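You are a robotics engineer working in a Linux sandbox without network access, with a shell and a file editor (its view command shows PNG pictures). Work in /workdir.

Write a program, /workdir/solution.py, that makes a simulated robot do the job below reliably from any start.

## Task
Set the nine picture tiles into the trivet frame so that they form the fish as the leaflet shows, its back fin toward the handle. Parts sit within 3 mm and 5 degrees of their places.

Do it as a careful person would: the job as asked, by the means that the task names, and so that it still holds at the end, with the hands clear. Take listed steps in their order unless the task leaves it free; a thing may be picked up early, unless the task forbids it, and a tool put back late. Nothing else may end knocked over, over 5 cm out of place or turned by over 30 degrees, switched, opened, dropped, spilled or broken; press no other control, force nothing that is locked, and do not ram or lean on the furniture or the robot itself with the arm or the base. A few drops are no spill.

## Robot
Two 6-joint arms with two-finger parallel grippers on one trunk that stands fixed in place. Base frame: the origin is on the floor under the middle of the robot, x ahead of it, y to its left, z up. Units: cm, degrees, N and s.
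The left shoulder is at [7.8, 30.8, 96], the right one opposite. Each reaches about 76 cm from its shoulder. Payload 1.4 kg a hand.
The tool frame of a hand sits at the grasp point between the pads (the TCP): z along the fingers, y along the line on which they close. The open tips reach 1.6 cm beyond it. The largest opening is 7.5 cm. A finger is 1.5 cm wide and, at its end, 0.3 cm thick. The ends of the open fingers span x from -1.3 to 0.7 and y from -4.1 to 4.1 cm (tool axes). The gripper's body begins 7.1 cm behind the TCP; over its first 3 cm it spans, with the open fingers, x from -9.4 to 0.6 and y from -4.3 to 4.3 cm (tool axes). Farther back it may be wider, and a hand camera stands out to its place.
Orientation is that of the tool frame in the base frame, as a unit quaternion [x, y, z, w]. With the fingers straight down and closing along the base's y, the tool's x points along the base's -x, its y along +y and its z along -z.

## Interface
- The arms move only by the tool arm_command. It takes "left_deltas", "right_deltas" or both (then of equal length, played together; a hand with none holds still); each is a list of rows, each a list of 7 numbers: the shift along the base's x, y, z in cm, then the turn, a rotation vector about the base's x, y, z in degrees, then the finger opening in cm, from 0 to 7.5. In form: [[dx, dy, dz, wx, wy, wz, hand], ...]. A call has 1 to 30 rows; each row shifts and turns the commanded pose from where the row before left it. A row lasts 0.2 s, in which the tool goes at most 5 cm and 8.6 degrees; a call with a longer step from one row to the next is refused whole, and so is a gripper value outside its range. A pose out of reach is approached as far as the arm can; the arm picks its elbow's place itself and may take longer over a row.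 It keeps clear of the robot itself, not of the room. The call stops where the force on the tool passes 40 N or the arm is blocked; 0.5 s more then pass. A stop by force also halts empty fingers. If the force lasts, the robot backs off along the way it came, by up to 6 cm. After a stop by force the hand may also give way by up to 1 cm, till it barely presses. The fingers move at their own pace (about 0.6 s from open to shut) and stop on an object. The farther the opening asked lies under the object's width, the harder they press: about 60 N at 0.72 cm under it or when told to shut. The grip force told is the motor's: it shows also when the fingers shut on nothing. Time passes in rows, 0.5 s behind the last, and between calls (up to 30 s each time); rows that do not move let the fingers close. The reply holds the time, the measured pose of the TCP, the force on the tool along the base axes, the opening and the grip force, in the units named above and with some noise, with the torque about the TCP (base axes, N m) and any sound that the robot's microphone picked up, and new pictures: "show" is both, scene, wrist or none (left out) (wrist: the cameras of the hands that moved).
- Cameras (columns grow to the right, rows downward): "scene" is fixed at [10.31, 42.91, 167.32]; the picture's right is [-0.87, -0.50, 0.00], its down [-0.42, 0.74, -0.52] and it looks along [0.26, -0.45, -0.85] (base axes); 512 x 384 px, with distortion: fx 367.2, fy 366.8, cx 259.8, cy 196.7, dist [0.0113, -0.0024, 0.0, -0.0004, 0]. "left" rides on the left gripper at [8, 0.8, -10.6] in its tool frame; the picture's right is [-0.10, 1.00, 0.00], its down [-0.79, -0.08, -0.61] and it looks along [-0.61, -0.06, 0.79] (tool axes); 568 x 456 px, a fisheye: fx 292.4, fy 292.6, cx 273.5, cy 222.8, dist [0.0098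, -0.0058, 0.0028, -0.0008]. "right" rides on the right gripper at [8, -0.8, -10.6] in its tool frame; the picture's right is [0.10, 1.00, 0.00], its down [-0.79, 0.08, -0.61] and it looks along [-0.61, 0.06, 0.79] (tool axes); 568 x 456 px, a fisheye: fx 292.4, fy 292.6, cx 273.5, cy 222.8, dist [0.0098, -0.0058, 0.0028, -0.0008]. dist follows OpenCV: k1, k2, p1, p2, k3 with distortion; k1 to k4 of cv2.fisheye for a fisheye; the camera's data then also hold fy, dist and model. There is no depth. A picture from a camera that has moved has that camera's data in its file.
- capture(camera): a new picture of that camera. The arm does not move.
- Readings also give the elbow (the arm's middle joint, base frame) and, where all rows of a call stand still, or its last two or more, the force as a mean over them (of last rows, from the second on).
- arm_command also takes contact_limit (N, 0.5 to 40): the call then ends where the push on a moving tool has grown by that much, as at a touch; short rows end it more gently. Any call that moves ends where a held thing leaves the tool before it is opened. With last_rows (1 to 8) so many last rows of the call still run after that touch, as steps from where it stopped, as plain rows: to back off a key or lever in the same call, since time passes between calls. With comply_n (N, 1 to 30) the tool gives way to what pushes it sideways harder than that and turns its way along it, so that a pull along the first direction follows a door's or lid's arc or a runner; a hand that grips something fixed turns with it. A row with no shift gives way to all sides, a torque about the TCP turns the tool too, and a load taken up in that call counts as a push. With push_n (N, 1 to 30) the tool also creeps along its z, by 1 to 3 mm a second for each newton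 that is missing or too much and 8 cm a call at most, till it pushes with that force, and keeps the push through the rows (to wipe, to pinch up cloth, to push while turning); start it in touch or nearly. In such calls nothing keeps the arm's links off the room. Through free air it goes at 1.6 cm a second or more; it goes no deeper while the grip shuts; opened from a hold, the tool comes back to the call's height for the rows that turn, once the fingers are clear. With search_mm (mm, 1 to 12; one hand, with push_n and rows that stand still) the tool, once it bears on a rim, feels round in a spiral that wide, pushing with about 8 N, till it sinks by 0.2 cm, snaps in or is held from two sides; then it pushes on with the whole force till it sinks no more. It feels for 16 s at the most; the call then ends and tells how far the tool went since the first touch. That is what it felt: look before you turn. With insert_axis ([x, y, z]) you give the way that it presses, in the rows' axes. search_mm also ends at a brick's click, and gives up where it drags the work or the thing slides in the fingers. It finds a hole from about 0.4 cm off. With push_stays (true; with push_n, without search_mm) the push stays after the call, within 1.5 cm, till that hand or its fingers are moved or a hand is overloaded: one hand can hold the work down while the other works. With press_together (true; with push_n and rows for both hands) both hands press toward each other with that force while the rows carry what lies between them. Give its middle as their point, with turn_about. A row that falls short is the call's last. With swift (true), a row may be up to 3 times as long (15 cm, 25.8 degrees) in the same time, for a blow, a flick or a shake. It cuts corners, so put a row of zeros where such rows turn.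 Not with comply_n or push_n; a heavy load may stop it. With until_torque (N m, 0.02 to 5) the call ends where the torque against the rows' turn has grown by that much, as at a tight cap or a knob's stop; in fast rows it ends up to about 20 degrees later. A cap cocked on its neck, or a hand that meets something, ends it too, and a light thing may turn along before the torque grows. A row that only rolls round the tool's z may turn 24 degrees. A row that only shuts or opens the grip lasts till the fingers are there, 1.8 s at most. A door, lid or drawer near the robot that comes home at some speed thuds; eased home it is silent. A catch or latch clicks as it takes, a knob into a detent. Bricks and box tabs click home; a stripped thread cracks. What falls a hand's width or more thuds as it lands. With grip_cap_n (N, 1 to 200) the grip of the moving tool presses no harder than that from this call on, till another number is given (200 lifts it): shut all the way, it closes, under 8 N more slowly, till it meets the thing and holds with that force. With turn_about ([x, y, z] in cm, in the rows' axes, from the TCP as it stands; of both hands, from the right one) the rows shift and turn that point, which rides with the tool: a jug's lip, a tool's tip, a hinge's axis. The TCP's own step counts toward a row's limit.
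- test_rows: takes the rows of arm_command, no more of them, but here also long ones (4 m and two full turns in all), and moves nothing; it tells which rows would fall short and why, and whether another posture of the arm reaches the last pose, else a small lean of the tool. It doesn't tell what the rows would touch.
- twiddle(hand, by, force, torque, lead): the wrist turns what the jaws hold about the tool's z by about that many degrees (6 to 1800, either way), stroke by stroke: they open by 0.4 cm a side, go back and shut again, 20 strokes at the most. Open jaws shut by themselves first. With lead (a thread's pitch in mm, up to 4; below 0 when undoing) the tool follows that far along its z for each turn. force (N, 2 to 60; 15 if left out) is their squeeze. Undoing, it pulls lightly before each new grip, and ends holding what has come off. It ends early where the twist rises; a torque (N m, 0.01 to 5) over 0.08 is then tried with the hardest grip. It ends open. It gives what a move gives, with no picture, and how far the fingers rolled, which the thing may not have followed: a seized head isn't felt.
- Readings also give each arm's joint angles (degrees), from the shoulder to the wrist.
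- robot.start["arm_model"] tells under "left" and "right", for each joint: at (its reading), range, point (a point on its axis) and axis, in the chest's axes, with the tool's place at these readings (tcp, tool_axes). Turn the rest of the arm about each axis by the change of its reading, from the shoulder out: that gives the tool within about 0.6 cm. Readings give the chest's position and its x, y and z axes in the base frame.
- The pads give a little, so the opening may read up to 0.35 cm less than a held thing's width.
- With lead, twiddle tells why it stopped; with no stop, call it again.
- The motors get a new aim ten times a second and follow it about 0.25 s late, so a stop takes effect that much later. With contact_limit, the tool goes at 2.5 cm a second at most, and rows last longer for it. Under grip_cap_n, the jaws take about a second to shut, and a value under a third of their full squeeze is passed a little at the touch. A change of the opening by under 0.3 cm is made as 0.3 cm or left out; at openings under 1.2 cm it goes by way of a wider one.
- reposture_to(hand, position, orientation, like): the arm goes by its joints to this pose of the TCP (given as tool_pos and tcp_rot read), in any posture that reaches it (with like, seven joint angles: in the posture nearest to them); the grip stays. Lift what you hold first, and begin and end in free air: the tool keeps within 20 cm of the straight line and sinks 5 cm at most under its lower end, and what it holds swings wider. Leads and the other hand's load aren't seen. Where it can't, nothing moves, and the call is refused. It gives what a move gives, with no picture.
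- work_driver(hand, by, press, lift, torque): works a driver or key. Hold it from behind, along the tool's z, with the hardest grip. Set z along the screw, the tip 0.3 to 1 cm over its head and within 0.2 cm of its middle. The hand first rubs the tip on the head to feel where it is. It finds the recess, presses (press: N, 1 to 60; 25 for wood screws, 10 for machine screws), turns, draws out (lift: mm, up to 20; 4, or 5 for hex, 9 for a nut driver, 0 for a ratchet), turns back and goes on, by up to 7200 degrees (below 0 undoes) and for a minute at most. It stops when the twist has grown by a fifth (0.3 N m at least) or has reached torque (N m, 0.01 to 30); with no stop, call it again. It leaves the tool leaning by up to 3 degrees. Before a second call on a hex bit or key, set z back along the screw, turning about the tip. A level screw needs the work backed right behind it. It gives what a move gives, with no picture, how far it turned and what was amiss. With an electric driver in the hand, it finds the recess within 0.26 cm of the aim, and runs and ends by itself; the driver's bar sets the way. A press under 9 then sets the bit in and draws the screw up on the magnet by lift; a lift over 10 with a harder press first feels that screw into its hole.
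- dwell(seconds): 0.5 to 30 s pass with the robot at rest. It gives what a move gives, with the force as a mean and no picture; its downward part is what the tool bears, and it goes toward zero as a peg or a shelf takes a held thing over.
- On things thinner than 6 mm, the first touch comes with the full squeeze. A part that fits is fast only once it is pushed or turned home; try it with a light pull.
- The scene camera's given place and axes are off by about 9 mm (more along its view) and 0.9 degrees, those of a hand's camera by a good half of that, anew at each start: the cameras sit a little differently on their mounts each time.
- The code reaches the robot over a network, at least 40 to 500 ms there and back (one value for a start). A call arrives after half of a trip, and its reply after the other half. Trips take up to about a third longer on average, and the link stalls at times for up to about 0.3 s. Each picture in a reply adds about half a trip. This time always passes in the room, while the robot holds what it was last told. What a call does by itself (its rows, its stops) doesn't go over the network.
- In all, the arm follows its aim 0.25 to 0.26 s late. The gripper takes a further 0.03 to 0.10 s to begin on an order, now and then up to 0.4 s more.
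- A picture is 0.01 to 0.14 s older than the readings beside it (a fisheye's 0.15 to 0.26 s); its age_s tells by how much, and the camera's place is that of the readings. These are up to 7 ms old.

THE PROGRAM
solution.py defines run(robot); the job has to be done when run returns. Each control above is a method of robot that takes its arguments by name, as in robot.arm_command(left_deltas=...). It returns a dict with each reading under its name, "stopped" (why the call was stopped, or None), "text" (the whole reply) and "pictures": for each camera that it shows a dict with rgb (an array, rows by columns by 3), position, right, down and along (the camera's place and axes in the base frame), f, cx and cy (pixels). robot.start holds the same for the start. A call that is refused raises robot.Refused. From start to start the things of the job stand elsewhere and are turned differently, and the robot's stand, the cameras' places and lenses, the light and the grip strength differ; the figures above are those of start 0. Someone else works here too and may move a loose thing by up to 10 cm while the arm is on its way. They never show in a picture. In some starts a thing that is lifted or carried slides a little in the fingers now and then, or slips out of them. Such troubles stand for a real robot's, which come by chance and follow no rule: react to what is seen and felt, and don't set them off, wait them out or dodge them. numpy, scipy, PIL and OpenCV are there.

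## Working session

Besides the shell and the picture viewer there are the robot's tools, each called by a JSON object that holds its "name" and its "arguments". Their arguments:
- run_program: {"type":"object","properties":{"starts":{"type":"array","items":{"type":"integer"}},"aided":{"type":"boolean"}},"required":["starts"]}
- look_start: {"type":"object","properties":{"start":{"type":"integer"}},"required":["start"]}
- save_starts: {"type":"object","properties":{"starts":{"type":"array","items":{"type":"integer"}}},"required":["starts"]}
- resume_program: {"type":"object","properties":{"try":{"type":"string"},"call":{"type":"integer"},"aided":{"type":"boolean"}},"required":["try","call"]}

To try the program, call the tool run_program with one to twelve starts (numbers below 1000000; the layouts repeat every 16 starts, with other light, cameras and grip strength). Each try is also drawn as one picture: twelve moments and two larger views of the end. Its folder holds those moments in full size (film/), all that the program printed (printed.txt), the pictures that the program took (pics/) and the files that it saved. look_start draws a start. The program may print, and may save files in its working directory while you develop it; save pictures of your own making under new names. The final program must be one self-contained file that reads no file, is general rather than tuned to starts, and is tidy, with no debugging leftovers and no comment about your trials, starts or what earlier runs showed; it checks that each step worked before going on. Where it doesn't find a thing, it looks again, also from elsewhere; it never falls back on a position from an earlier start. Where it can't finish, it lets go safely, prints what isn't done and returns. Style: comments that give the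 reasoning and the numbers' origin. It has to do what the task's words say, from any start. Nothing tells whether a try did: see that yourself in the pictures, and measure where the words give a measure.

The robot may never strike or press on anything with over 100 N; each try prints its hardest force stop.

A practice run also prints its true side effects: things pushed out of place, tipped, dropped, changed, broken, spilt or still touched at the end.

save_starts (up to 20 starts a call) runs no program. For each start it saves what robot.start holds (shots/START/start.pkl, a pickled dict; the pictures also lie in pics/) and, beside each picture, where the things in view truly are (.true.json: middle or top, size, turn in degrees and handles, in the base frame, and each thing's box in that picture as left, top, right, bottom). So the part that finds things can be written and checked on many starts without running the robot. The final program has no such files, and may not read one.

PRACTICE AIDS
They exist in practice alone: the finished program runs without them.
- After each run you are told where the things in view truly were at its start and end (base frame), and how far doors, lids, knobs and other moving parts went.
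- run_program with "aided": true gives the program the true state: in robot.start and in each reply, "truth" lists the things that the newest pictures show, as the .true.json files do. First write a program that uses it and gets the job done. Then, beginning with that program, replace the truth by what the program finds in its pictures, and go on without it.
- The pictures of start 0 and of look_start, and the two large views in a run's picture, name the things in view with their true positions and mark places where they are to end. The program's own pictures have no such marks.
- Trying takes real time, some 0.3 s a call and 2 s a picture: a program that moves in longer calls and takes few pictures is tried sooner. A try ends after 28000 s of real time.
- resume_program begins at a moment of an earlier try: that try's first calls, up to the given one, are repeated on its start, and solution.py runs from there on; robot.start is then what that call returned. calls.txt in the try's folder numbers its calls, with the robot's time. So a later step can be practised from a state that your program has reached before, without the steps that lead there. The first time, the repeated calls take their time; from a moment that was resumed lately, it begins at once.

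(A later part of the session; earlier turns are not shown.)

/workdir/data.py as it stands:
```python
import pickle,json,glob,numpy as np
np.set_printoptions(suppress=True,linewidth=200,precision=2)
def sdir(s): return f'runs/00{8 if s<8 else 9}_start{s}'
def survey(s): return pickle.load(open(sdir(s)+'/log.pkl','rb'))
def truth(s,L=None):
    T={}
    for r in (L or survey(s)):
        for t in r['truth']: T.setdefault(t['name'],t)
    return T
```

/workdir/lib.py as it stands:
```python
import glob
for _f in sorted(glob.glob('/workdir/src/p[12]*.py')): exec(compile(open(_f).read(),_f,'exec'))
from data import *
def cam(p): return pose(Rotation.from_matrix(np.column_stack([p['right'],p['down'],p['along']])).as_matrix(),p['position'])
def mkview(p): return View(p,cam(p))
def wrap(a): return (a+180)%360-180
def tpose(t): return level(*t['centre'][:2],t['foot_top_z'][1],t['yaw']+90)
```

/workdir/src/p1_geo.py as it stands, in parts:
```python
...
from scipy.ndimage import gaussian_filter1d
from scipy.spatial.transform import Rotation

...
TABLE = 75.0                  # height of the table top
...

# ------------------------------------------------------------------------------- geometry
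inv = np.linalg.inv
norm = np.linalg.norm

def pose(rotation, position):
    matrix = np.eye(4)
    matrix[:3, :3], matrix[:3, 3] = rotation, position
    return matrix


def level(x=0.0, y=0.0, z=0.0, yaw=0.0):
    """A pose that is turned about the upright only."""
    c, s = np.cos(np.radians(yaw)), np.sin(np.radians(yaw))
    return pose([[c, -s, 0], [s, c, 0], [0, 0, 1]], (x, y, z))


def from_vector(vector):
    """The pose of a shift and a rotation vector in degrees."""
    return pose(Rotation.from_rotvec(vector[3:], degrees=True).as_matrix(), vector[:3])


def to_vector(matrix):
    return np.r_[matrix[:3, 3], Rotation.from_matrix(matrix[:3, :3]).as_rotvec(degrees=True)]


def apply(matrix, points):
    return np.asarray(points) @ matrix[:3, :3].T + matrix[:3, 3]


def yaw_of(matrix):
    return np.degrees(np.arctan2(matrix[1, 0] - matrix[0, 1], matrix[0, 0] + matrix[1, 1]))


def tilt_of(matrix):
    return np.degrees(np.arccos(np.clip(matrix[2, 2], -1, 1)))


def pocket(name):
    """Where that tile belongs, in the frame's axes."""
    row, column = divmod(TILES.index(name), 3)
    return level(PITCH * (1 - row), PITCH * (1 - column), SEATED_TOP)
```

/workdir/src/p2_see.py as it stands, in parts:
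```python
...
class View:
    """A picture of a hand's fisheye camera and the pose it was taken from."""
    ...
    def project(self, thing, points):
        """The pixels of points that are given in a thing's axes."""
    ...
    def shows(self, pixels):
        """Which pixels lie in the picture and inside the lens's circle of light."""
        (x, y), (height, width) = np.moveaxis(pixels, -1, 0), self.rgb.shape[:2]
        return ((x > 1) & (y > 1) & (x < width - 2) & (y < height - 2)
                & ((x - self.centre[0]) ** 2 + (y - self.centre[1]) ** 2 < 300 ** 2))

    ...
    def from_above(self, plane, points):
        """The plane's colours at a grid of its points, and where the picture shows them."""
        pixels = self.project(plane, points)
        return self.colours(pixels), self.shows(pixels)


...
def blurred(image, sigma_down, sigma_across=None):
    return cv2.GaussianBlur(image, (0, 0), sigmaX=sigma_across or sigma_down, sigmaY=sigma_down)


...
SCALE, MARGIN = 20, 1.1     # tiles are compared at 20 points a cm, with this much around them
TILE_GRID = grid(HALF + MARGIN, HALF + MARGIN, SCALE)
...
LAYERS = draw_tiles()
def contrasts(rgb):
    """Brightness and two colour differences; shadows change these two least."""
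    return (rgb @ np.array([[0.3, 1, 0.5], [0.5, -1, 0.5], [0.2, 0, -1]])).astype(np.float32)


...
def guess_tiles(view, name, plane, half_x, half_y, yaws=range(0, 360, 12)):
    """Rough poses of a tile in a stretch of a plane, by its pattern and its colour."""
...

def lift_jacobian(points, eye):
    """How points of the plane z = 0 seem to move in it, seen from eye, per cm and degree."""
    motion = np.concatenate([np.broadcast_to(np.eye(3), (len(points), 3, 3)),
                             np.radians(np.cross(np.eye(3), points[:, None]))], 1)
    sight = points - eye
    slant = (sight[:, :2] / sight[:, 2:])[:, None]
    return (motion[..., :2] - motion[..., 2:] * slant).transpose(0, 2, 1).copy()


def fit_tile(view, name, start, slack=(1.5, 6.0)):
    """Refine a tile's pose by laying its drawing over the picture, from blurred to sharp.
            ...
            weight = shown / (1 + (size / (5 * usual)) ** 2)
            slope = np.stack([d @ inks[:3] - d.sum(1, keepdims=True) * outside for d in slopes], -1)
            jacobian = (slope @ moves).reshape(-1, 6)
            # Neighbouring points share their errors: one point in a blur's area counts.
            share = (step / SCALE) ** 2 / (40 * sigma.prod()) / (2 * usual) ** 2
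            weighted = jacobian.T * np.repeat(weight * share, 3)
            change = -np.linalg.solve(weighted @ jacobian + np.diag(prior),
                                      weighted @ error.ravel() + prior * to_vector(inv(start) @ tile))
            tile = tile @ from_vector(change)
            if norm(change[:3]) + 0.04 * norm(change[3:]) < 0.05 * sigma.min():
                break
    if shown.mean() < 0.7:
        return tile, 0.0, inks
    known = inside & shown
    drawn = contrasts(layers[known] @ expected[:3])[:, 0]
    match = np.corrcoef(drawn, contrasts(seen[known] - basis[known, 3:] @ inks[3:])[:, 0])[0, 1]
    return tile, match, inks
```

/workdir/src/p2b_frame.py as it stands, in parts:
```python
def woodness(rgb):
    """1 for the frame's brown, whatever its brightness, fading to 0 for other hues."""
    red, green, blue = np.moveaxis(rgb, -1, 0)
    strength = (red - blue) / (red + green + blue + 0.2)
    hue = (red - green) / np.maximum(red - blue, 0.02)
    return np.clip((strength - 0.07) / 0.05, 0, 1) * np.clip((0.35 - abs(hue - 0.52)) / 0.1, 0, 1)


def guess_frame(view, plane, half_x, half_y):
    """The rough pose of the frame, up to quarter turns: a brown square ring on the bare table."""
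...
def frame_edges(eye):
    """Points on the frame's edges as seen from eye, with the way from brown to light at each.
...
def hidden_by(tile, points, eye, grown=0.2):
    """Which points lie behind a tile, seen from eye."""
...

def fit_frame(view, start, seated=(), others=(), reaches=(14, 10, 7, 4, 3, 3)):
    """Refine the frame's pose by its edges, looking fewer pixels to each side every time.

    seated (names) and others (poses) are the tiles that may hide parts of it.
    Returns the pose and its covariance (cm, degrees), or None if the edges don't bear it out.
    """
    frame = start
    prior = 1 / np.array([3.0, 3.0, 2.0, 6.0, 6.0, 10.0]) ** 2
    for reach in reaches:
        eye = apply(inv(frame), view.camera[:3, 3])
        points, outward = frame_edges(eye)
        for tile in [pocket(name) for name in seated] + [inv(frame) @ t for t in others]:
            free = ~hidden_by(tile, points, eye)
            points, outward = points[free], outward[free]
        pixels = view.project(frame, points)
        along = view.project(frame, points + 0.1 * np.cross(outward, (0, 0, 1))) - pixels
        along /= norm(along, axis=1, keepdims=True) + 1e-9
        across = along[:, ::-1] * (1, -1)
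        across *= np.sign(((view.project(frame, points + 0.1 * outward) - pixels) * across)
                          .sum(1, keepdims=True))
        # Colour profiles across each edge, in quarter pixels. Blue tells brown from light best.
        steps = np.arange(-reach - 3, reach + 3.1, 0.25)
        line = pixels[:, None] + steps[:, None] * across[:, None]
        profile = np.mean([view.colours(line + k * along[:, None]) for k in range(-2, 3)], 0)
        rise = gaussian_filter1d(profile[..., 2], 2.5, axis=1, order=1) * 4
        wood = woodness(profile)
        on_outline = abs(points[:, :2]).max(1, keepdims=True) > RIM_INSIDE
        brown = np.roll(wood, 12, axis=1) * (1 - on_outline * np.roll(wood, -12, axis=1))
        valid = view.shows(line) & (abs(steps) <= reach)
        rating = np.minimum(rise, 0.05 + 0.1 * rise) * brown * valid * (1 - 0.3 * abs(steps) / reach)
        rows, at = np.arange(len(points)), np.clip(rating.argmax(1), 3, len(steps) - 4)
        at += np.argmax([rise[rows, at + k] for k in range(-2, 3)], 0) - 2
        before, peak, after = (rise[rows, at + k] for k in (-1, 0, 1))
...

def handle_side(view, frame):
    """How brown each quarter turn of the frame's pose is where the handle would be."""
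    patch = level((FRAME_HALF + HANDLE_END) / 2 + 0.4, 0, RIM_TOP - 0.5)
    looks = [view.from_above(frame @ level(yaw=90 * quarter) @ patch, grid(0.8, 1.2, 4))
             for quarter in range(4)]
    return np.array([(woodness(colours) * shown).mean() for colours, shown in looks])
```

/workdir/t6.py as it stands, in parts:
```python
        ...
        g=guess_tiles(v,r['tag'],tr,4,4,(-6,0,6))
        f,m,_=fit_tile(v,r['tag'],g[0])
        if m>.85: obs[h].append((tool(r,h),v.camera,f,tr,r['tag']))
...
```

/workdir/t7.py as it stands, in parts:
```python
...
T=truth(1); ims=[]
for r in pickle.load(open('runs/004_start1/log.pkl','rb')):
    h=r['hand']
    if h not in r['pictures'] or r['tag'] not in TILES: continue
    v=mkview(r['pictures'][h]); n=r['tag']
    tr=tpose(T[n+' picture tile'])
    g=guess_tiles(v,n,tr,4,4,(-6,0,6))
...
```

View /workdir/v/a.png

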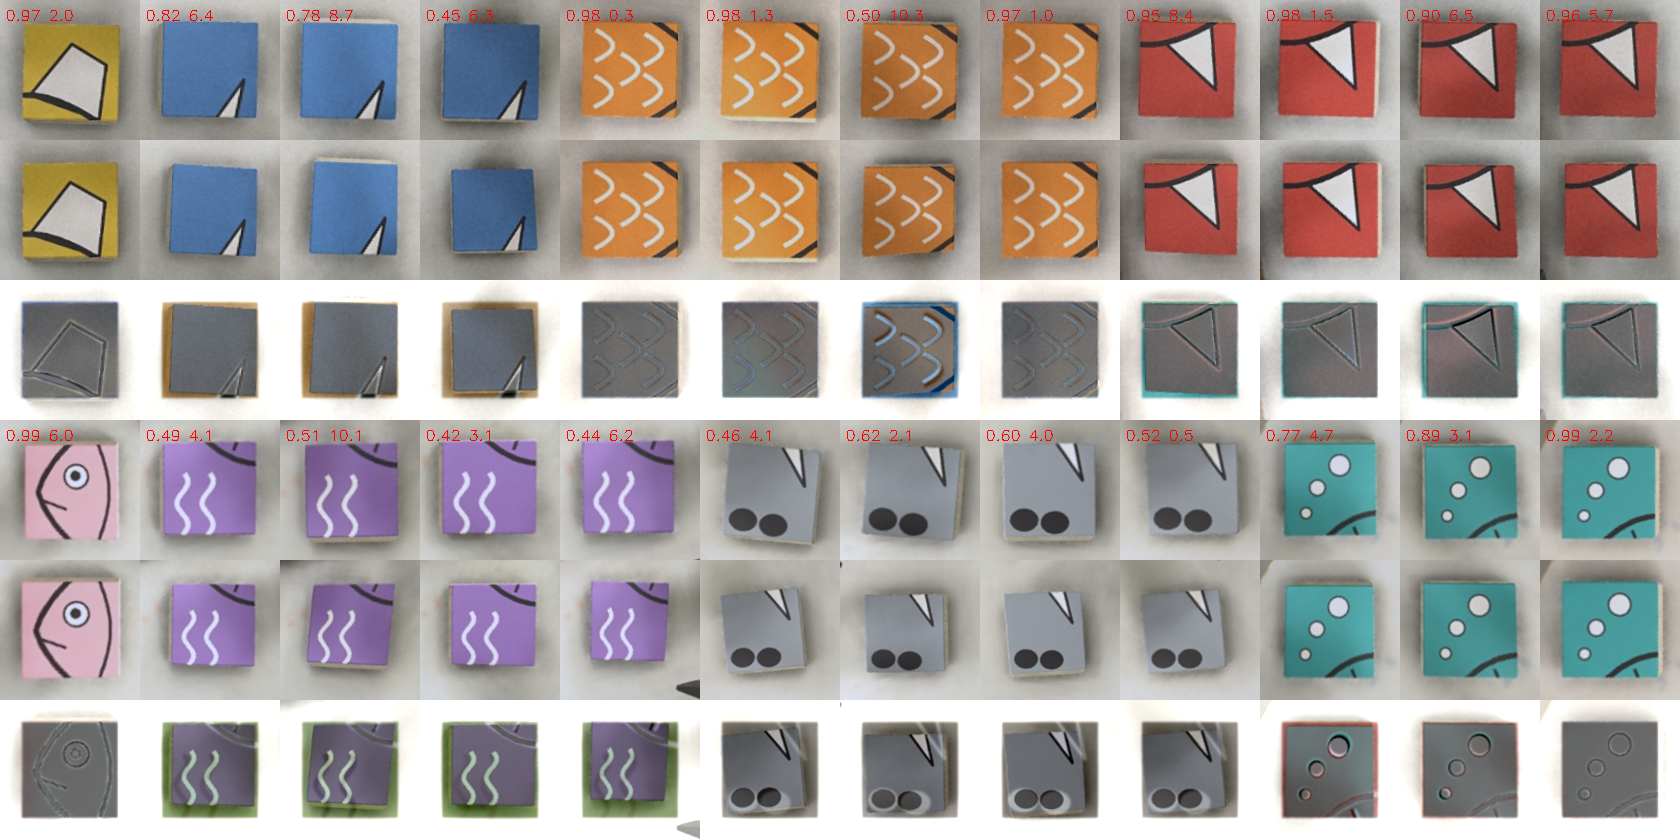

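```bash
cd /workdir; export OMP_NUM_THREADS=1 OPENBLAS_NUM_THREADS=1; cat > t8.py <<'E'
from lib import *
src=open('src/p2_see.py').read().replace("            tile = tile @ from_vector(change)\n","            tile = tile @ from_vector(change); print(blur,change,inks[0],usual); DBG.append((seen,outside,error,used))\n")
DBG=[]
exec(src)
T=truth(1)
for r in pickle.load(open('runs/004_start1/log.pkl','rb')):
    h=r['hand']
    if h not in r['pictures'] or r['tag']!='purple': continue
    v=mkview(r['pictures'][h]); n=r['tag']
    g=guess_tiles(v,n,tpose(T[n+' picture tile']),4,4,(-6,0,6)); print(to_vector(g[0]))
    f,m,inks=fit_tile(v,n,g[0]); break
ims=[]
for seen,out,err,used in DBG[:3]:
    col=[]
    for a in (seen,out,err*3+.5):
        im=np.zeros(used.shape+(3,)); im[used]=a; col.append(cv2.resize(im,(200,200),interpolation=0))
    ims.append(np.hstack(col))
cv2.imwrite('v/a.png',np.clip(np.vstack(ims)*210,0,255)[:,:,::-1].astype(np.uint8))
E
python t8.py
```

```text
[ 43.82 -17.49  76.5    0.     0.    75.  ]
0.25 [-0.22  0.28  0.78 -0.37 -0.59  1.08] [0.7  0.56 0.86] 0.06749792929743491
0.25 [-0.12  0.15  0.35 -0.35 -0.26  0.59] [0.7  0.57 0.85] 0.07662129472847447
0.25 [-0.04  0.06  0.12 -0.21 -0.07  0.2 ] [0.71 0.58 0.85] 0.08469809857865747
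0.25 [-0.02  0.03  0.05 -0.09 -0.04  0.02] [0.71 0.58 0.84] 0.08624624923201679
0.25 [-0.    0.01  0.01 -0.03 -0.   -0.05] [0.71 0.59 0.84] 0.08814238905540174
0.25 [-0.    0.    0.   -0.01 -0.   -0.06] [0.71 0.59 0.84] 0.0888416591971028
0.12 [-0.02  0.04  0.11  0.86 -0.25  0.18] [0.71 0.6  0.84] 0.11288065451815879
0.12 [-0.01  0.02  0.04  0.03 -0.13  0.03] [0.71 0.6  0.84] 0.1132542341142504
0.12 [-0.01  0.01  0.02 -0.06 -0.05 -0.02] [0.71 0.6  0.84] 0.11368641227373892
0.12 [-0.    0.01  0.02 -0.05 -0.04 -0.03] [0.71 0.6  0.83] 0.11374786505774713
0.12 [-0.    0.01  0.01 -0.04 -0.03 -0.04] [0.71 0.6  0.83] 0.1138571660490631
0.12 [-0.    0.01  0.01 -0.04 -0.02 -0.04] [0.72 0.6  0.83] 0.11393130915819384
0.03 [-0.01  0.01  0.03  0.69 -0.82  0.05] [0.72 0.62 0.83] 0.1281261278020509
0.03 [-0.    0.01  0.01  0.41 -0.54  0.01] [0.72 0.61 0.83] 0.12572082607567106
0.03 [-0.    0.01  0.01  0.29 -0.37 -0.02] [0.72 0.61 0.83] 0.12531966540694278
0.03 [-0.    0.01  0.01  0.2  -0.27 -0.03] [0.72 0.61 0.83] 0.12514095084096027
0.03 [-0.    0.01  0.01  0.15 -0.19 -0.05] [0.72 0.61 0.83] 0.12492606953447481
0.03 [-0.    0.01  0.02  0.11 -0.14 -0.06] [0.72 0.61 0.83] 0.12465637870603573
```

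View /workdir/v/a.png

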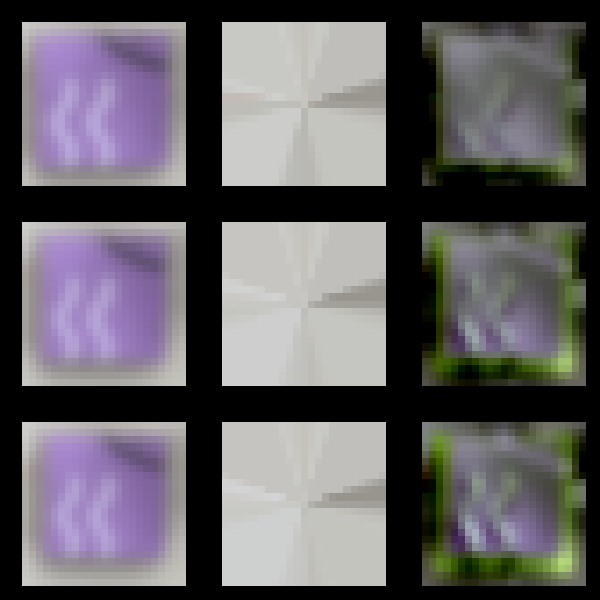

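```bash
cd /workdir; export OMP_NUM_THREADS=1 OPENBLAS_NUM_THREADS=1; cp src/p2_see.py v/p2_photometric.py; python - <<'E'
s=open('src/p2_see.py').read()
a=s.index('def lift_jacobian')
s=s[:a]+'''def fit_edges(view, start, slack, reaches, edges, rate):
    """Refine a thing's pose by its edges, looking fewer pixels to each side every time.

    slack: how far (cm, degrees) each of the pose's six numbers may be from start.
    edges(pose) gives points on level edges and the way outward at each.
    rate(pose, points, profiles) gives, along colour profiles across those edges, how steeply
    the colour changes and how well the colours on both sides suit the edge.
    Returns the pose, its covariance, and which points were in view, found and met the fit.
    """
    thing, prior = start, 1 / np.square(slack)
    for reach in reaches:
        points, outward = edges(thing)
        pixels = view.project(thing, points)
        along = view.project(thing, points + 0.1 * np.cross(outward, (0, 0, 1))) - pixels
        along /= norm(along, axis=1, keepdims=True) + 1e-9
        across = along[:, ::-1] * (1, -1)
        across *= np.sign(((view.project(thing, points + 0.1 * outward) - pixels) * across)
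                          .sum(1, keepdims=True))
        steps = np.arange(-reach - 3, reach + 3.1, 0.25)
        line = pixels[:, None] + steps[:, None] * across[:, None]
        profiles = np.mean([view.colours(line + k * along[:, None]) for k in (-1.2, 0, 1.2)], 0)
        rise, suits = rate(thing, points, profiles)
        # Once an edge is clear at all, suiting and being near count for more than strength.
        rating = (np.minimum(rise, 0.05 + 0.1 * rise) * suits * (1 - 0.4 * abs(steps) / reach)
                  * view.shows(line) * (abs(steps) <= reach))
        rating[:, 1:-1] *= (rise[:, 1:-1] > rise[:, :-2]) & (rise[:, 1:-1] >= rise[:, 2:])
        rows, at = np.arange(len(points)), np.clip(rating.argmax(1), 1, len(steps) - 2)
        found = rating[rows, at] > 0.012
        before, peak, after = (rise[rows, at + k] for k in (-1, 0, 1))
        offset = steps[at] + 0.125 * (before - after) / np.where(found, before - 2 * peak + after, 1)
        jacobian = np.stack([((view.project(thing @ from_vector(d), points) - pixels) * across).sum(1)
                             for d in 0.1 * np.eye(6)], 1) / 0.1
        change = np.zeros(6)
        for spread in np.maximum(reach * np.array([2, 1, 0.5, 0.3, 0.2, 0.2]), 0.5):
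            # Points along one edge share their errors: each counts as good to 1.4 pixels only.
            weighted = jacobian.T * (0.5 * found / (1 + ((jacobian @ change - offset) / spread) ** 2))
            information = weighted @ jacobian + np.diag(prior)
            change = np.linalg.solve(information,
                                     weighted @ offset - prior * to_vector(inv(start) @ thing))
        thing = thing @ from_vector(change)
    fit_edges.dbg = pixels + offset[:, None] * across, abs(jacobian @ change - offset)
    return (thing, inv(information), view.shows(pixels), found,
            found & (abs(jacobian @ change - offset) < 0.8))


def steepness(profiles):
    """The change per pixel along profiles that are sampled in quarter pixels."""
    return 4 * gaussian_filter1d(profiles, 2.5, axis=1, order=1)


def colour_border(name):
    """Points round a tile's own colour, at its rim and at the ink, and the way out at each."""
    soft = blurred(LAYERS[name][..., 0], 0.04 * SCALE)
    slope = np.stack([*np.gradient(soft), np.zeros_like(soft)], -1)
    steep = norm(slope, axis=-1)
    # Corners and the narrow ends of lines have no clear way out; they are less steep.
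    on_border = (abs(soft - 0.5) < 0.26) & (steep > 0.75 * np.median(steep[abs(soft - 0.5) < 0.26]))
    outward = slope[on_border] / steep[on_border, None]
    points = TILE_GRID[on_border] + outward * ((soft - 0.5) / (steep + 1e-9) / SCALE)[on_border, None]
    chosen = np.unique(np.floor(points / 0.15 + 0.25), axis=0, return_index=True)[1]
    return points[chosen], outward[chosen]


BORDERS = {name: colour_border(name) for name in TILES}


def fit_tile(view, name, start, slack=(1.5, 8.0), reaches=(9, 6, 4, 3, 2, 2)):
    """A tile's pose near start, and how well the picture bears out its drawing there (0 to 1).

    slack: how far (cm, degrees) its height and its tilt may be from those of start.
    """
    plain = blurred(LAYERS[name][..., 0], 0.2 * SCALE)[::4, ::4] > 0.9

    def rate(tile, _, profiles):
        own = np.median(view.from_above(tile, TILE_GRID[::4, ::4])[0][plain], axis=0)
        strange = norm(contrasts(profiles - own) * (0.5, 1, 1), axis=-1) / (0.1 + 0.12 * np.ptp(own))
        inner, outer = np.roll(strange, 10, axis=1), np.roll(strange, -5, axis=1)
        return norm(steepness(profiles), axis=-1) / 1.5, (outer > inner) / (1 + inner ** 4)

    tile, _, shown, found, agree = fit_edges(view, start, (3, 3, slack[0], slack[1], slack[1], 30),
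                                             reaches, lambda _: BORDERS[name], rate)
    colours, in_view = view.from_above(tile, TILE_GRID)
    inner = in_view & (abs(TILE_GRID).max(-1) < HALF - 0.15)
    if shown.mean() < 0.7 or agree.sum() < 30:
        return tile, 0.0
    drawn = blurred(LAYERS[name], 0.08 * SCALE) @ [np.mean(COLOURS[name]), DARK_INK, WHITE_INK]
    # Shading across the tile is no part of the drawing, so only the detail is compared.
    detail = [(a - blurred(a * inner, 0.6 * SCALE) / (blurred(1.0 * inner, 0.6 * SCALE) + 1e-9))[inner]
              for a in (drawn, blurred(colours.mean(-1), 0.04 * SCALE))]
    fit_tile.dbg = shown, found, agree
    return tile, np.corrcoef(detail)[0, 1]


'''
open('src/p2_see.py','w').write(s)
s=open('src/p2b_frame.py').read()
a=s.index('def fit_frame'); b=s.index('def handle_side')
s=s[:a]+'''def fit_frame(view, start, seated=(), others=(), reaches=(14, 10, 7, 4, 3, 3)):
    """The frame's pose near start and its covariance, or None if the picture doesn't bear it out.

    seated (names) and others (poses) are the tiles that may hide parts of it.
    """
    def edges(frame):
        eye = apply(inv(frame), view.camera[:3, 3])
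        points, outward = frame_edges(eye)
        for tile in [pocket(name) for name in seated] + [inv(frame) @ other for other in others]:
            free = ~hidden_by(tile, points, eye)
            points, outward = points[free], outward[free]
        return points, outward

    def rate(_, points, profiles):
        # Blue tells brown from pale best. A rib is too thin to ask for no brown beyond it.
        wood, outline = woodness(profiles), abs(points[:, :2]).max(1, keepdims=True) > RIM_INSIDE
        return (steepness(profiles[..., 2]),
                np.roll(wood, 12, axis=1) * (1 - outline * np.roll(wood, -12, axis=1)))

    frame, covariance, _, found, agree = fit_edges(view, start, (3, 3, 2, 6, 6, 10), reaches, edges, rate)
    fit_frame.dbg = (fit_edges.dbg[0], found, agree, fit_edges.dbg[1])
    return (frame, covariance) if agree.sum() >= max(40, 0.7 * found.sum()) else None


'''+s[b:]
open('src/p2b_frame.py','w').write(s)
E
cat > t7.py <<'E'
from lib import *
T=truth(1); ims=[]
for r in pickle.load(open('runs/004_start1/log.pkl','rb')):
    h=r['hand']
    if h not in r['pictures'] or r['tag'] not in TILES: continue
    v=mkview(r['pictures'][h]); n=r['tag']
    tr=tpose(T[n+' picture tile'])
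    g=guess_tiles(v,n,tr,4,4,(-6,0,6))
    f,m=fit_tile(v,n,g[0]); sh,fo,ag=fit_tile.dbg
    b=v.from_above(f,TILE_GRID)[0]
    im=cv2.resize(np.clip(b*210,0,255)[:,:,::-1].astype(np.uint8),None,fx=1.5,fy=1.5)
    for p,a,o in zip(BORDERS[n][0],ag,fo): im[int((3.5-p[0])*30),int((3.5-p[1])*30)]=(0,255,0) if a else (0,0,255) if o else (255,0,0)
    cv2.putText(im,f'{m:.2f} {tilt_of(f):.1f} {ag.mean():.2f} {np.median(fit_edges.dbg[1]):.2f}',(5,20),0,.5,(0,0,255),1); ims.append(im)
while len(ims)%8: ims.append(ims[0]*0)
cv2.imwrite('v/a.png',np.vstack([np.hstack(ims[i:i+8]) for i in range(0,min(32,len(ims)),8)]))
E
python t7.py; sed -i 's/f,m,_=fit_tile/f,m=fit_tile/' t6.py;  python t5.py | awk 'NR==2||NR==5||NR==9||NR==12'; python t7.py; python t6.py
```

```text
1  | 486/492 0.19 z0.10 h1.0/0.1 | 364/399 0.22 z0.11 h1.0/0.0 | 425/484 0.25 z0.06 h1.0/0.0 | 433/438 0.14 z0.11 h0.0/0.0 | 425/433 0.16 z0.08 h1.0/0.0 | 416/445 0.21 z0.06 h1.0/0.0
4  | 432/445 0.27 z0.07 h0.0/0.0 | 246/298 0.29 z0.12 h0.0/0.0 | 209/235 0.18 z0.08 h0.0/0.0 | 316/367 0.24 z0.13 h1.0/0.0 | nofit  | 306/405 0.36 z0.11 h1.0/0.0
8  | 282/311 0.15 z0.20 h0.0/0.0 | 429/485 0.18 z0.09 h1.0/0.0 | 451/491 0.17 z0.07 h1.0/0.0 | 283/284 0.10 z0.20 h0.0/0.0 | 475/480 0.12 z0.07 h1.0/0.0 | 492/492 0.17 z0.06 h1.0/0.0
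11  | 328/381 0.18 z0.10 h0.0/0.0 | 364/454 0.21 z0.08 h1.0/0.0 | 411/443 0.31 z0.05 h1.0/0.0 | 288/349 0.31 z0.14 h0.6/0.0 | 213/268 0.41 z0.17 h0.7/0.0 | 289/380 0.39 z0.10 h1.0/0.0
left 17 raw [0.35 0.35 0.26 0.93 0.64 1.52]
[-0.05  1.   -0.47  0.05  0.58  1.36 -0.21 -0.1  -0.8  -0.41 -0.14 -0.14  0.    0.  ] [0.14 0.12 0.19 0.7  0.44 0.22]
[-0.06  0.95 -0.49  0.13  0.56  1.38 -0.21 -0.12 -0.78 -0.43 -0.12 -0.13  0.65 -0.68] [0.14 0.12 0.19 0.7  0.44 0.21]
frame [-0.18 -0.18  0.25 -0.12  0.08 -0.2 ]
frame [ 0.1  -0.06  0.2   0.07  0.07  0.1 ]
yellow [ 0.03  0.07 -0.22  0.1  -0.01  0.06]
blue [ 0.25  0.14 -0.08  0.39  0.06  0.34]
blue [-0.   -0.08 -0.07  2.05  0.86 -0.27]
blue [ 0.18  0.09 -0.06  0.05 -0.17  0.39]
orange [-0.14  0.03 -0.    0.43 -0.21 -0.1 ]
orange [ 0.06  0.1   0.22 -0.25  0.79 -0.14]
orange [-0.11 -0.02  0.03 -0.03 -0.88 -0.2 ]
orange [ 0.   -0.13  0.06  0.88  0.28 -0.34]
red [-0.02 -0.01  0.07  1.17  0.27 -0.17]
red [-0.01  0.2   0.2  -0.09 -0.26 -0.12]
red [ 0.    0.09  0.12  0.19 -0.62  0.08]
red [ 0.17  0.1   0.14  1.12  0.17 -0.33]
survey [ 0.08 -0.02 -0.24  0.29  0.5  -0.01]
survey [ 0.27 -0.25 -0.52  0.32 -0.24  0.02]
survey [ 0.16 -0.09  0.01 -0.15  0.31 -0.19]
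right 25 raw [0.78 1.   0.67 1.93 2.29 0.65]
[-0.75  1.55 -2.06  2.45 -0.05  0.26  0.09 -0.07 -0.84  0.25 -0.46 -0.39  0.    0.  ] [0.26 0.29 0.29 1.36 1.45 0.4 ]
[-0.75  2.08 -2.41  2.6  -0.04  0.23  0.09 -0.05 -0.99  0.04 -0.47 -0.4  -0.47 -0.63] [0.24 0.29 0.29 1.37 1.41 0.4 ]
```

View /workdir/v/a.png

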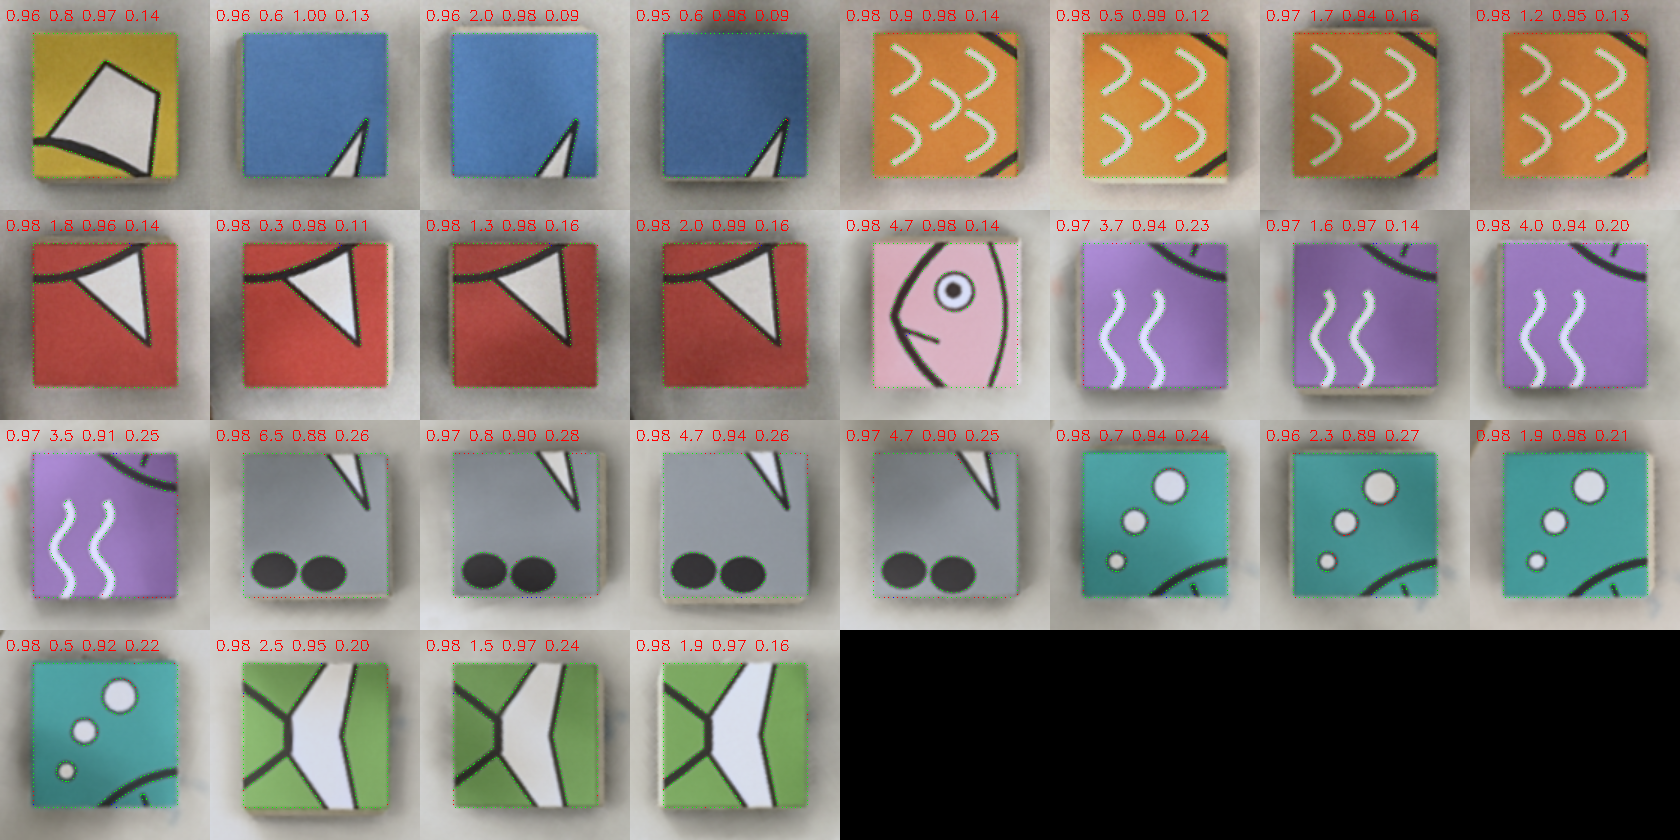

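```bash
cd /workdir; export OMP_NUM_THREADS=1 OPENBLAS_NUM_THREADS=1
cat > t9.py <<'E'
from lib import *
ims=[]
for s in range(16):
    L=survey(s); col=[]
    for h in('left','right'):
        m=np.max([mkview(r['pictures'][h]).rgb.mean(-1) for r in L],0)
        col+= [m[160:240,160:240],m[160:240,320:400]]
    ims.append(cv2.resize(np.vstack(col),None,fx=1.5,fy=1.5,interpolation=cv2.INTER_CUBIC))
cv2.imwrite('v/a.png',np.clip(np.hstack(ims)*230,0,255).astype(np.uint8))
E
python t9.py
```

```text
(no output)
```

View /workdir/v/a.png

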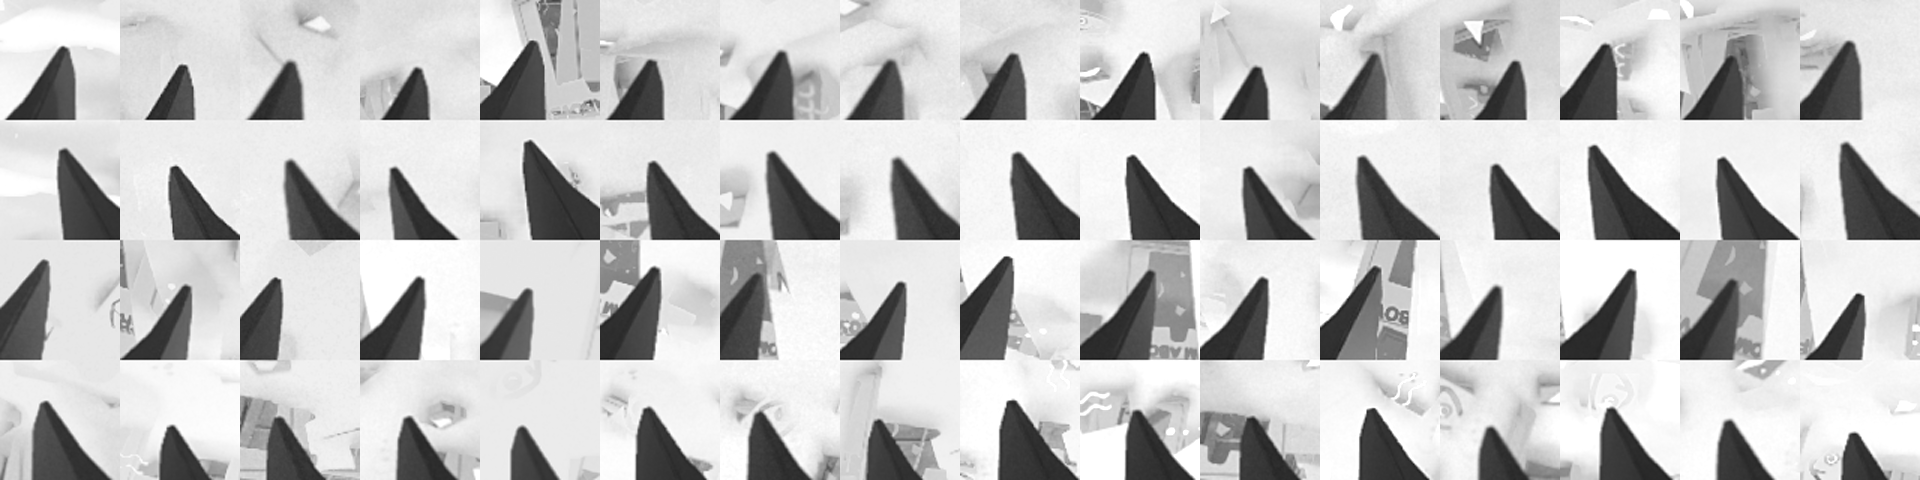

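```bash
cd /workdir; export OMP_NUM_THREADS=1 OPENBLAS_NUM_THREADS=1; cat > src/p2c_tips.py <<'E'
def find_mount(views, mount, opening):
    """Where the camera really sits on its hand, from the fingertips in its pictures.

    views were taken with the same opening; mount is the camera's given pose in the tool's axes.
    The fingers are what stays dark in all of them. Returns None if a tip isn't clear.
    """
    zoom, half = 4, 40
    view = views[0]
    tool = view.camera @ inv(mount)
    brightest = np.max([v.rgb.max(-1) for v in views], 0)
    tips = np.array([(TIP_NEAR, side * (opening + TIP_THICK) / 2, TIP_END) for side in (-1, 1)])
    rays = []
    for expected in view.project(tool, tips):
        corner = np.round(expected).astype(int) - half
        window = brightest[corner[1]:corner[1] + 2 * half, corner[0]:corner[0] + 2 * half]
        window = cv2.resize(window, None, fx=zoom, fy=zoom, interpolation=cv2.INTER_CUBIC)
        # The fingers come up from the bottom of the picture.
        dark = window < np.percentile(window[-4 * zoom:], 5) + 0.2
        labels = cv2.connectedComponents(dark.astype(np.uint8))[1]
        rows, columns = np.nonzero(dark & (labels == np.bincount(labels[-1][dark[-1]], minlength=1).argmax()))
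        if not len(rows):
            return None
        end = columns[rows < rows.min() + 3 * zoom]
        if np.ptp(end) > 10 * zoom:
            return None
        rays.append(mount[:3, :3] @ view.rays(corner + (np.array([end.mean(), rows.min()]) + 0.5) / zoom - 0.5))
    # The camera lies on both lines that run from the tips back along these rays.
    across = [np.eye(3) - np.outer(ray, ray) for ray in rays]
    place = np.linalg.solve(sum(across), sum(a @ tip for a, tip in zip(across, tips)))
    return pose(mount[:3, :3], place) if norm(place - mount[:3, 3]) < 2.0 else None


E
python - <<'E'
s=open('src/p1_geo.py').read()
s=s.replace('''

# ------------------------------------------------------------------------------- geometry''','''
# A fingertip in the tool's axes: its end, its edges toward and away from the camera, its thickness.
TIP_END, TIP_NEAR, TIP_FAR, TIP_THICK = 1.6, 0.65, -0.25, 0.3


# ------------------------------------------------------------------------------- geometry''')
open('src/p1_geo.py','w').write(s)
E
cat >> lib.py <<'E'
def tool(r,h): return pose(Rotation.from_quat(r[h+'_tcp_rot']).as_matrix(),r[h+'_tool_pos'])
E
cat > t9.py <<'E'
from lib import *
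D={'left':[],'right':[]}
for s in range(16):
    L=survey(s); st=pickle.load(open(f'shots/{s}/start.pkl','rb'))
    for h in('left','right'):
        M=inv(tool(L[0],h))@cam(L[0]['pictures'][h]); vs=[mkview(r['pictures'][h]) for r in L]
        m=find_mount(vs,M,L[0][h+'_opening']); m2=find_mount(vs[:2]+[mkview(st['pictures'][h])],M,L[0][h+'_opening'])
        D[h].append(np.r_[m[:3,3]-M[:3,3],(m2-m)[:3,3] if m2 is not None else [np.nan]*3,M[:3,3],L[0][h+'_opening'],vs[0].focal[0]])
for h in D: print(h,np.nanmean(D[h],0),'\n',np.nanstd(D[h],0),np.isnan(D[h]).sum()//3)
print(np.array(D['left'])[:6])
E
python t9.py
```

```text
left [  0.08  -0.07   0.11  -0.    -0.     0.     7.94   0.77 -10.69   7.5  292.4 ] 
 [0.44 0.22 0.44 0.   0.   0.01 0.05 0.04 0.04 0.01 0.  ] 0
right [  0.09  -0.03   0.02   0.     0.     0.     7.93  -0.78 -10.61   7.5  292.4 ] 
 [0.43 0.28 0.46 0.   0.   0.01 0.08 0.05 0.08 0.01 0.  ] 0
[[ -0.32  -0.54   0.34   0.     0.    -0.     7.94   0.81 -10.67   7.49 292.4 ]
 [  0.41  -0.21   0.22  -0.    -0.     0.     7.92   0.73 -10.67   7.5  292.4 ]
 [ -0.01  -0.02   0.62  -0.    -0.     0.     7.92   0.79 -10.72   7.49 292.4 ]
 [  1.12   0.21  -0.73  -0.    -0.     0.     7.84   0.82 -10.56   7.52 292.4 ]
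 [ -0.54  -0.02  -0.05   0.     0.    -0.     8.05   0.73 -10.62   7.5  292.4 ]
 [ -0.05  -0.09   0.7   -0.     0.     0.     7.91   0.82 -10.74   7.49 292.4 ]]
```

```bash
cd /workdir; export OMP_NUM_THREADS=1 OPENBLAS_NUM_THREADS=1; cat > src/p1b_kin.py <<'E'
# ------------------------------------------------------------------------- arm kinematics
# The arms' measures, as robot.start["arm_model"] gives them. The joints are: swivel, shoulder,
# elbow, wrist pitch, wrist yaw and roll. The swivel's axis stands at (6, +-30), the shoulder
# 2 cm out from it and 96 cm high.
SIDES = {'left': 1, 'right': -1}
SHOULDER_OUT, UPPER_ARM, FOREARM, WRIST = 2.0, 26.4, 25.23, 7.37
FOREARM_BEND = np.radians(13.76)
WRIST_TO_TCP = np.array([4.35, 0, 16.7])
JOINT_LOW = np.array([-173, -88, 2, -88, -88, -118])
JOINT_HIGH = np.array([173, 118, 175, 88, 88, 118])


def arm_base(hand):
    return np.array([6.0, 30.0 * SIDES[hand], 96.0])


def joints_of(hand, tool):
    """The joint angles (degrees) for a pose, and how many cm the arm could still stretch."""
    wrist = tool[:3, 3] - tool[:3, :3] @ WRIST_TO_TCP - arm_base(hand)
    swivel = np.arctan2(wrist[1], wrist[0])
    x, _, z = (level(yaw=-np.degrees(swivel)) @ tool)[:3, :3].T
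    pitch = np.arctan2(z[0], -z[2])
    out = np.hypot(wrist[0], wrist[1]) - SHOULDER_OUT - WRIST * np.sin(pitch)
    up = wrist[2] + WRIST * np.cos(pitch)
    spare = UPPER_ARM + FOREARM - np.hypot(out, up)
    span = np.clip(np.hypot(out, up), UPPER_ARM - FOREARM + 0.01, UPPER_ARM + FOREARM - 0.01)
    shoulder = (np.arctan2(out, up)
                - np.arccos((UPPER_ARM ** 2 + span ** 2 - FOREARM ** 2) / (2 * UPPER_ARM * span)))
    elbow = FOREARM_BEND + np.arccos((span ** 2 - UPPER_ARM ** 2 - FOREARM ** 2) / (2 * UPPER_ARM * FOREARM))
    ahead = np.array([np.cos(pitch), 0, np.sin(pitch)])
    aside = np.array([-ahead[2] * z[1], ahead[2] * z[0] - ahead[0] * z[2], ahead[0] * z[1]])
    return np.degrees([swivel, shoulder, elbow, np.pi - pitch - shoulder - elbow,
                       np.arcsin(np.clip(z[1], -1, 1)), np.arctan2(-x @ aside, -x @ ahead)]), spare


def tool_of(hand, joints):
    """The pose for joint angles."""
    swivel, shoulder, elbow, bend, side, roll = np.radians(joints)
    pitch, forearm = np.pi - shoulder - elbow - bend, shoulder + elbow - FOREARM_BEND
    out = SHOULDER_OUT + UPPER_ARM * np.sin(shoulder) + FOREARM * np.sin(forearm) + WRIST * np.sin(pitch)
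    up = UPPER_ARM * np.cos(shoulder) + FOREARM * np.cos(forearm) - WRIST * np.cos(pitch)
    z = np.array([np.sin(pitch) * np.cos(side), np.sin(side), -np.cos(pitch) * np.cos(side)])
    ahead = np.array([np.cos(pitch), 0, np.sin(pitch)])
    x = -np.cos(roll) * ahead - np.sin(roll) * np.cross(ahead, z)
    axes = np.column_stack([x, np.cross(z, x), z])
    return level(*arm_base(hand), np.degrees(swivel)) @ pose(axes, (out, 0, up) + axes @ WRIST_TO_TCP)


def shifted_joints(hand, tool, offsets):
    """The pose that results when each joint is turned a little further."""
    return tool_of(hand, joints_of(hand, tool)[0] + offsets)


def fit_joint_offsets(sightings, start):
    """How far each joint truly stands from its reading, and where the frame then lies.

    A sighting is (hand, the tool's pose as read, the frame's pose in the tool's axes, its
    covariance). All of them must show one and the same frame, lying level on the table.
    """
    # Joints are off by a degree or two; sag and play add about 2 mm and 0.3 degrees to a sighting.
    unexplained = np.diag(np.square([0.2, 0.2, 0.2, 0.3, 0.3, 0.3]))
    scales = [inv(np.linalg.cholesky(covariance + unexplained)) for *_, covariance in sightings]

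    def unpack(x):
        return dict(zip(SIDES, x[3:].reshape(2, 6))), level(x[0], x[1], TABLE, x[2])

    def errors(x):
        offsets, frame = unpack(x)
        return np.concatenate([x[3:] / np.tile(JOINT_DOUBT, 2)] + [
            scale @ to_vector(inv(frame) @ shifted_joints(hand, read, offsets[hand]) @ seen)
            for (hand, read, seen, _), scale in zip(sightings, scales)])

    return unpack(least_squares(errors, np.r_[start[:2, 3], yaw_of(start), np.zeros(12)],
                                loss='soft_l1', f_scale=2.0).x)


JOINT_DOUBT = np.array([1.0, 1.0, 1.0, 2.0, 2.0, 2.0])


E
sed -i 's/^from scipy.spatial/from scipy.optimize import least_squares\nfrom scipy.spatial/' src/p1_geo.py
cat > t10.py <<'E'
from lib import *
import kin
out={}; O=[]
for s in range(16):
    L=survey(s); T=truth(s,L); c=T['trivet frame']['centre']; F=level(c[0]-1.8,c[1],75); S=[]; M={}
    for h in SIDES:
        assert abs(shifted_joints(h,tool(L[2],h),0)-tool(L[2],h)).max()<1e-6
        M[h]=find_mount([mkview(r['pictures'][h]) for r in L],inv(tool(L[0],h))@cam(L[0]['pictures'][h]),7.5)
        for r in L:
            v=View(r['pictures'][h],tool(r,h)@M[h])
            g=guess_frame(v,level(45,0,75),25,35); f=fit_frame(v,g[0]) if g else None
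            if f: S.append((h,tool(r,h),inv(tool(r,h))@f[0],f[1]))
    off,fr=fit_joint_offsets(S,S[0][1]@S[0][2])
    e=np.array([to_vector(inv(fr)@shifted_joints(h,rd,off[h])@sn) for h,rd,sn,_ in S])
    print(s,len(S),to_vector(inv(F)@fr)[[0,1,5]],np.round(off['left'],1),np.round(off['right'],1),np.sqrt((e**2).mean(0)))
    out[s]=(M,off,fr); O+=list(off.values())
print(np.mean(O,0),np.std(O,0))
pickle.dump(out,open('v/cal.pkl','wb'))
E
python t10.py
```

```text
0 6 [-0.28 -0.24  0.19] [ 1.6 -0.3  0.2  2.1 -3.3 -5.2] [-1.  -0.4  0.3  1.5  0.8  2.4] [0.15 0.16 0.23 0.23 0.24 0.14]
1 6 [-0.1  -0.35 -0.54] [ 0.1 -0.7 -0.5  1.1 -0.1  0.9] [-1.   0.   0.3  1.5 -0.5 -0.2] [0.15 0.09 0.18 0.18 0.22 0.14]
2 6 [1.98 0.58 1.51] [ 3.3 -0.1 -0.9  0.2 -2.4  4.7] [ 0.8 -1.4  0.  -5.3  0.6  3.3] [0.18 0.23 0.15 0.22 0.23 0.31]
3 6 [-0.33  0.12  0.71] [ 1.5  0.6  0.5  3.8 -0.9  0.1] [-0.6 -0.8 -0.2  1.3  0.9 -1.7] [2.26 0.66 0.56 1.61 1.98 1.4 ]
4 5 [ 2.92 -0.76 -1.68] [-1.4 -0.8  0.1  3.7 -0.4  1. ] [-3.2  1.2  0.4 -2.7  1.6  0.8] [2.39 0.06 0.11 0.27 0.63 0.23]
5 6 [0.37 0.37 0.64] [ 1.  -0.3 -0.5  1.4  0.3  0.8] [ 0.3 -0.7 -0.3 -0.7  0.4  3.8] [0.16 0.1  0.2  0.29 0.22 0.05]
6 6 [0.14 0.36 0.33] [ 1.  -0.5 -0.1  1.4  0.1 -0.1] [-0.5 -0.6 -0.2  0.3  0.7 -1.6] [0.18 0.14 0.12 0.2  0.19 0.15]
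7 6 [0.76 0.73 1.43] [ 2.7  0.  -0.2  1.9 -2.  -2. ] [-0.  -0.8  0.1 -2.   1.2 -3. ] [0.19 0.19 0.17 0.26 0.28 0.22]
8 6 [1.38 1.56 1.35] [ 0.9 -0.6 -0.8  0.7  3.6 -3.2] [ 0.8 -0.6 -0.3 -3.4  0.8 -5.1] [0.13 0.13 0.19 0.32 0.21 0.09]
9 6 [-0.15  0.92  1.03] [ 1.5 -0.1 -0.1  2.6  0.2 -0.9] [-0.4 -0.8 -0.1  0.1  1.6 -3.6] [0.19 0.14 0.22 0.25 0.17 0.21]
10 6 [ 1.21  0.07 -0.12] [ 1.8 -0.3  0.  -0.6 -1.5  2. ] [-1.4 -0.6 -0.2 -1.7  3.1  1.1] [2.34 0.91 0.9  1.44 1.16 1.15]
11 6 [-0.11  1.25  0.3 ] [ 1.1 -0.5 -0.1  2.4  1.6 -3.4] [-0.5  0.1  0.8 -2.1  2.7  5.5] [0.25 0.18 0.26 1.13 0.14 0.55]
12 6 [ 0.04 -0.47 -0.74] [-0.  -0.8 -0.5  0.4 -0.6 -1.2] [-1.2 -0.1  0.   1.7 -0.3  0.1] [0.16 0.11 0.16 0.26 0.2  0.13]
13 6 [ 0.99 -0.21 -0.16] [ 0.3 -0.8 -0.9 -0.6 -0.3 -0.7] [-0.6 -0.6 -0.4 -0.6  0.6  2.6] [0.17 0.08 0.15 0.26 0.22 0.09]
14 6 [-0.56 -0.34 -0.65] [ 0.9 -0.4 -0.   2.2 -1.9  1.3] [-1.1  0.1  0.5  2.3  1.3  6.8] [0.22 0.1  0.22 0.12 0.23 0.1 ]
15 6 [ 0.06 -0.21 -0.46] [-0.4 -0.6 -0.2  0.4  2.  -0.7] [-0.7 -0.1 -0.1  1.4 -0.6 -0.9] [0.14 0.1  0.13 0.29 0.28 0.2 ]
[ 0.17 -0.39 -0.11  0.46  0.29  0.12] [1.3  0.47 0.38 2.01 1.52 2.83]
```

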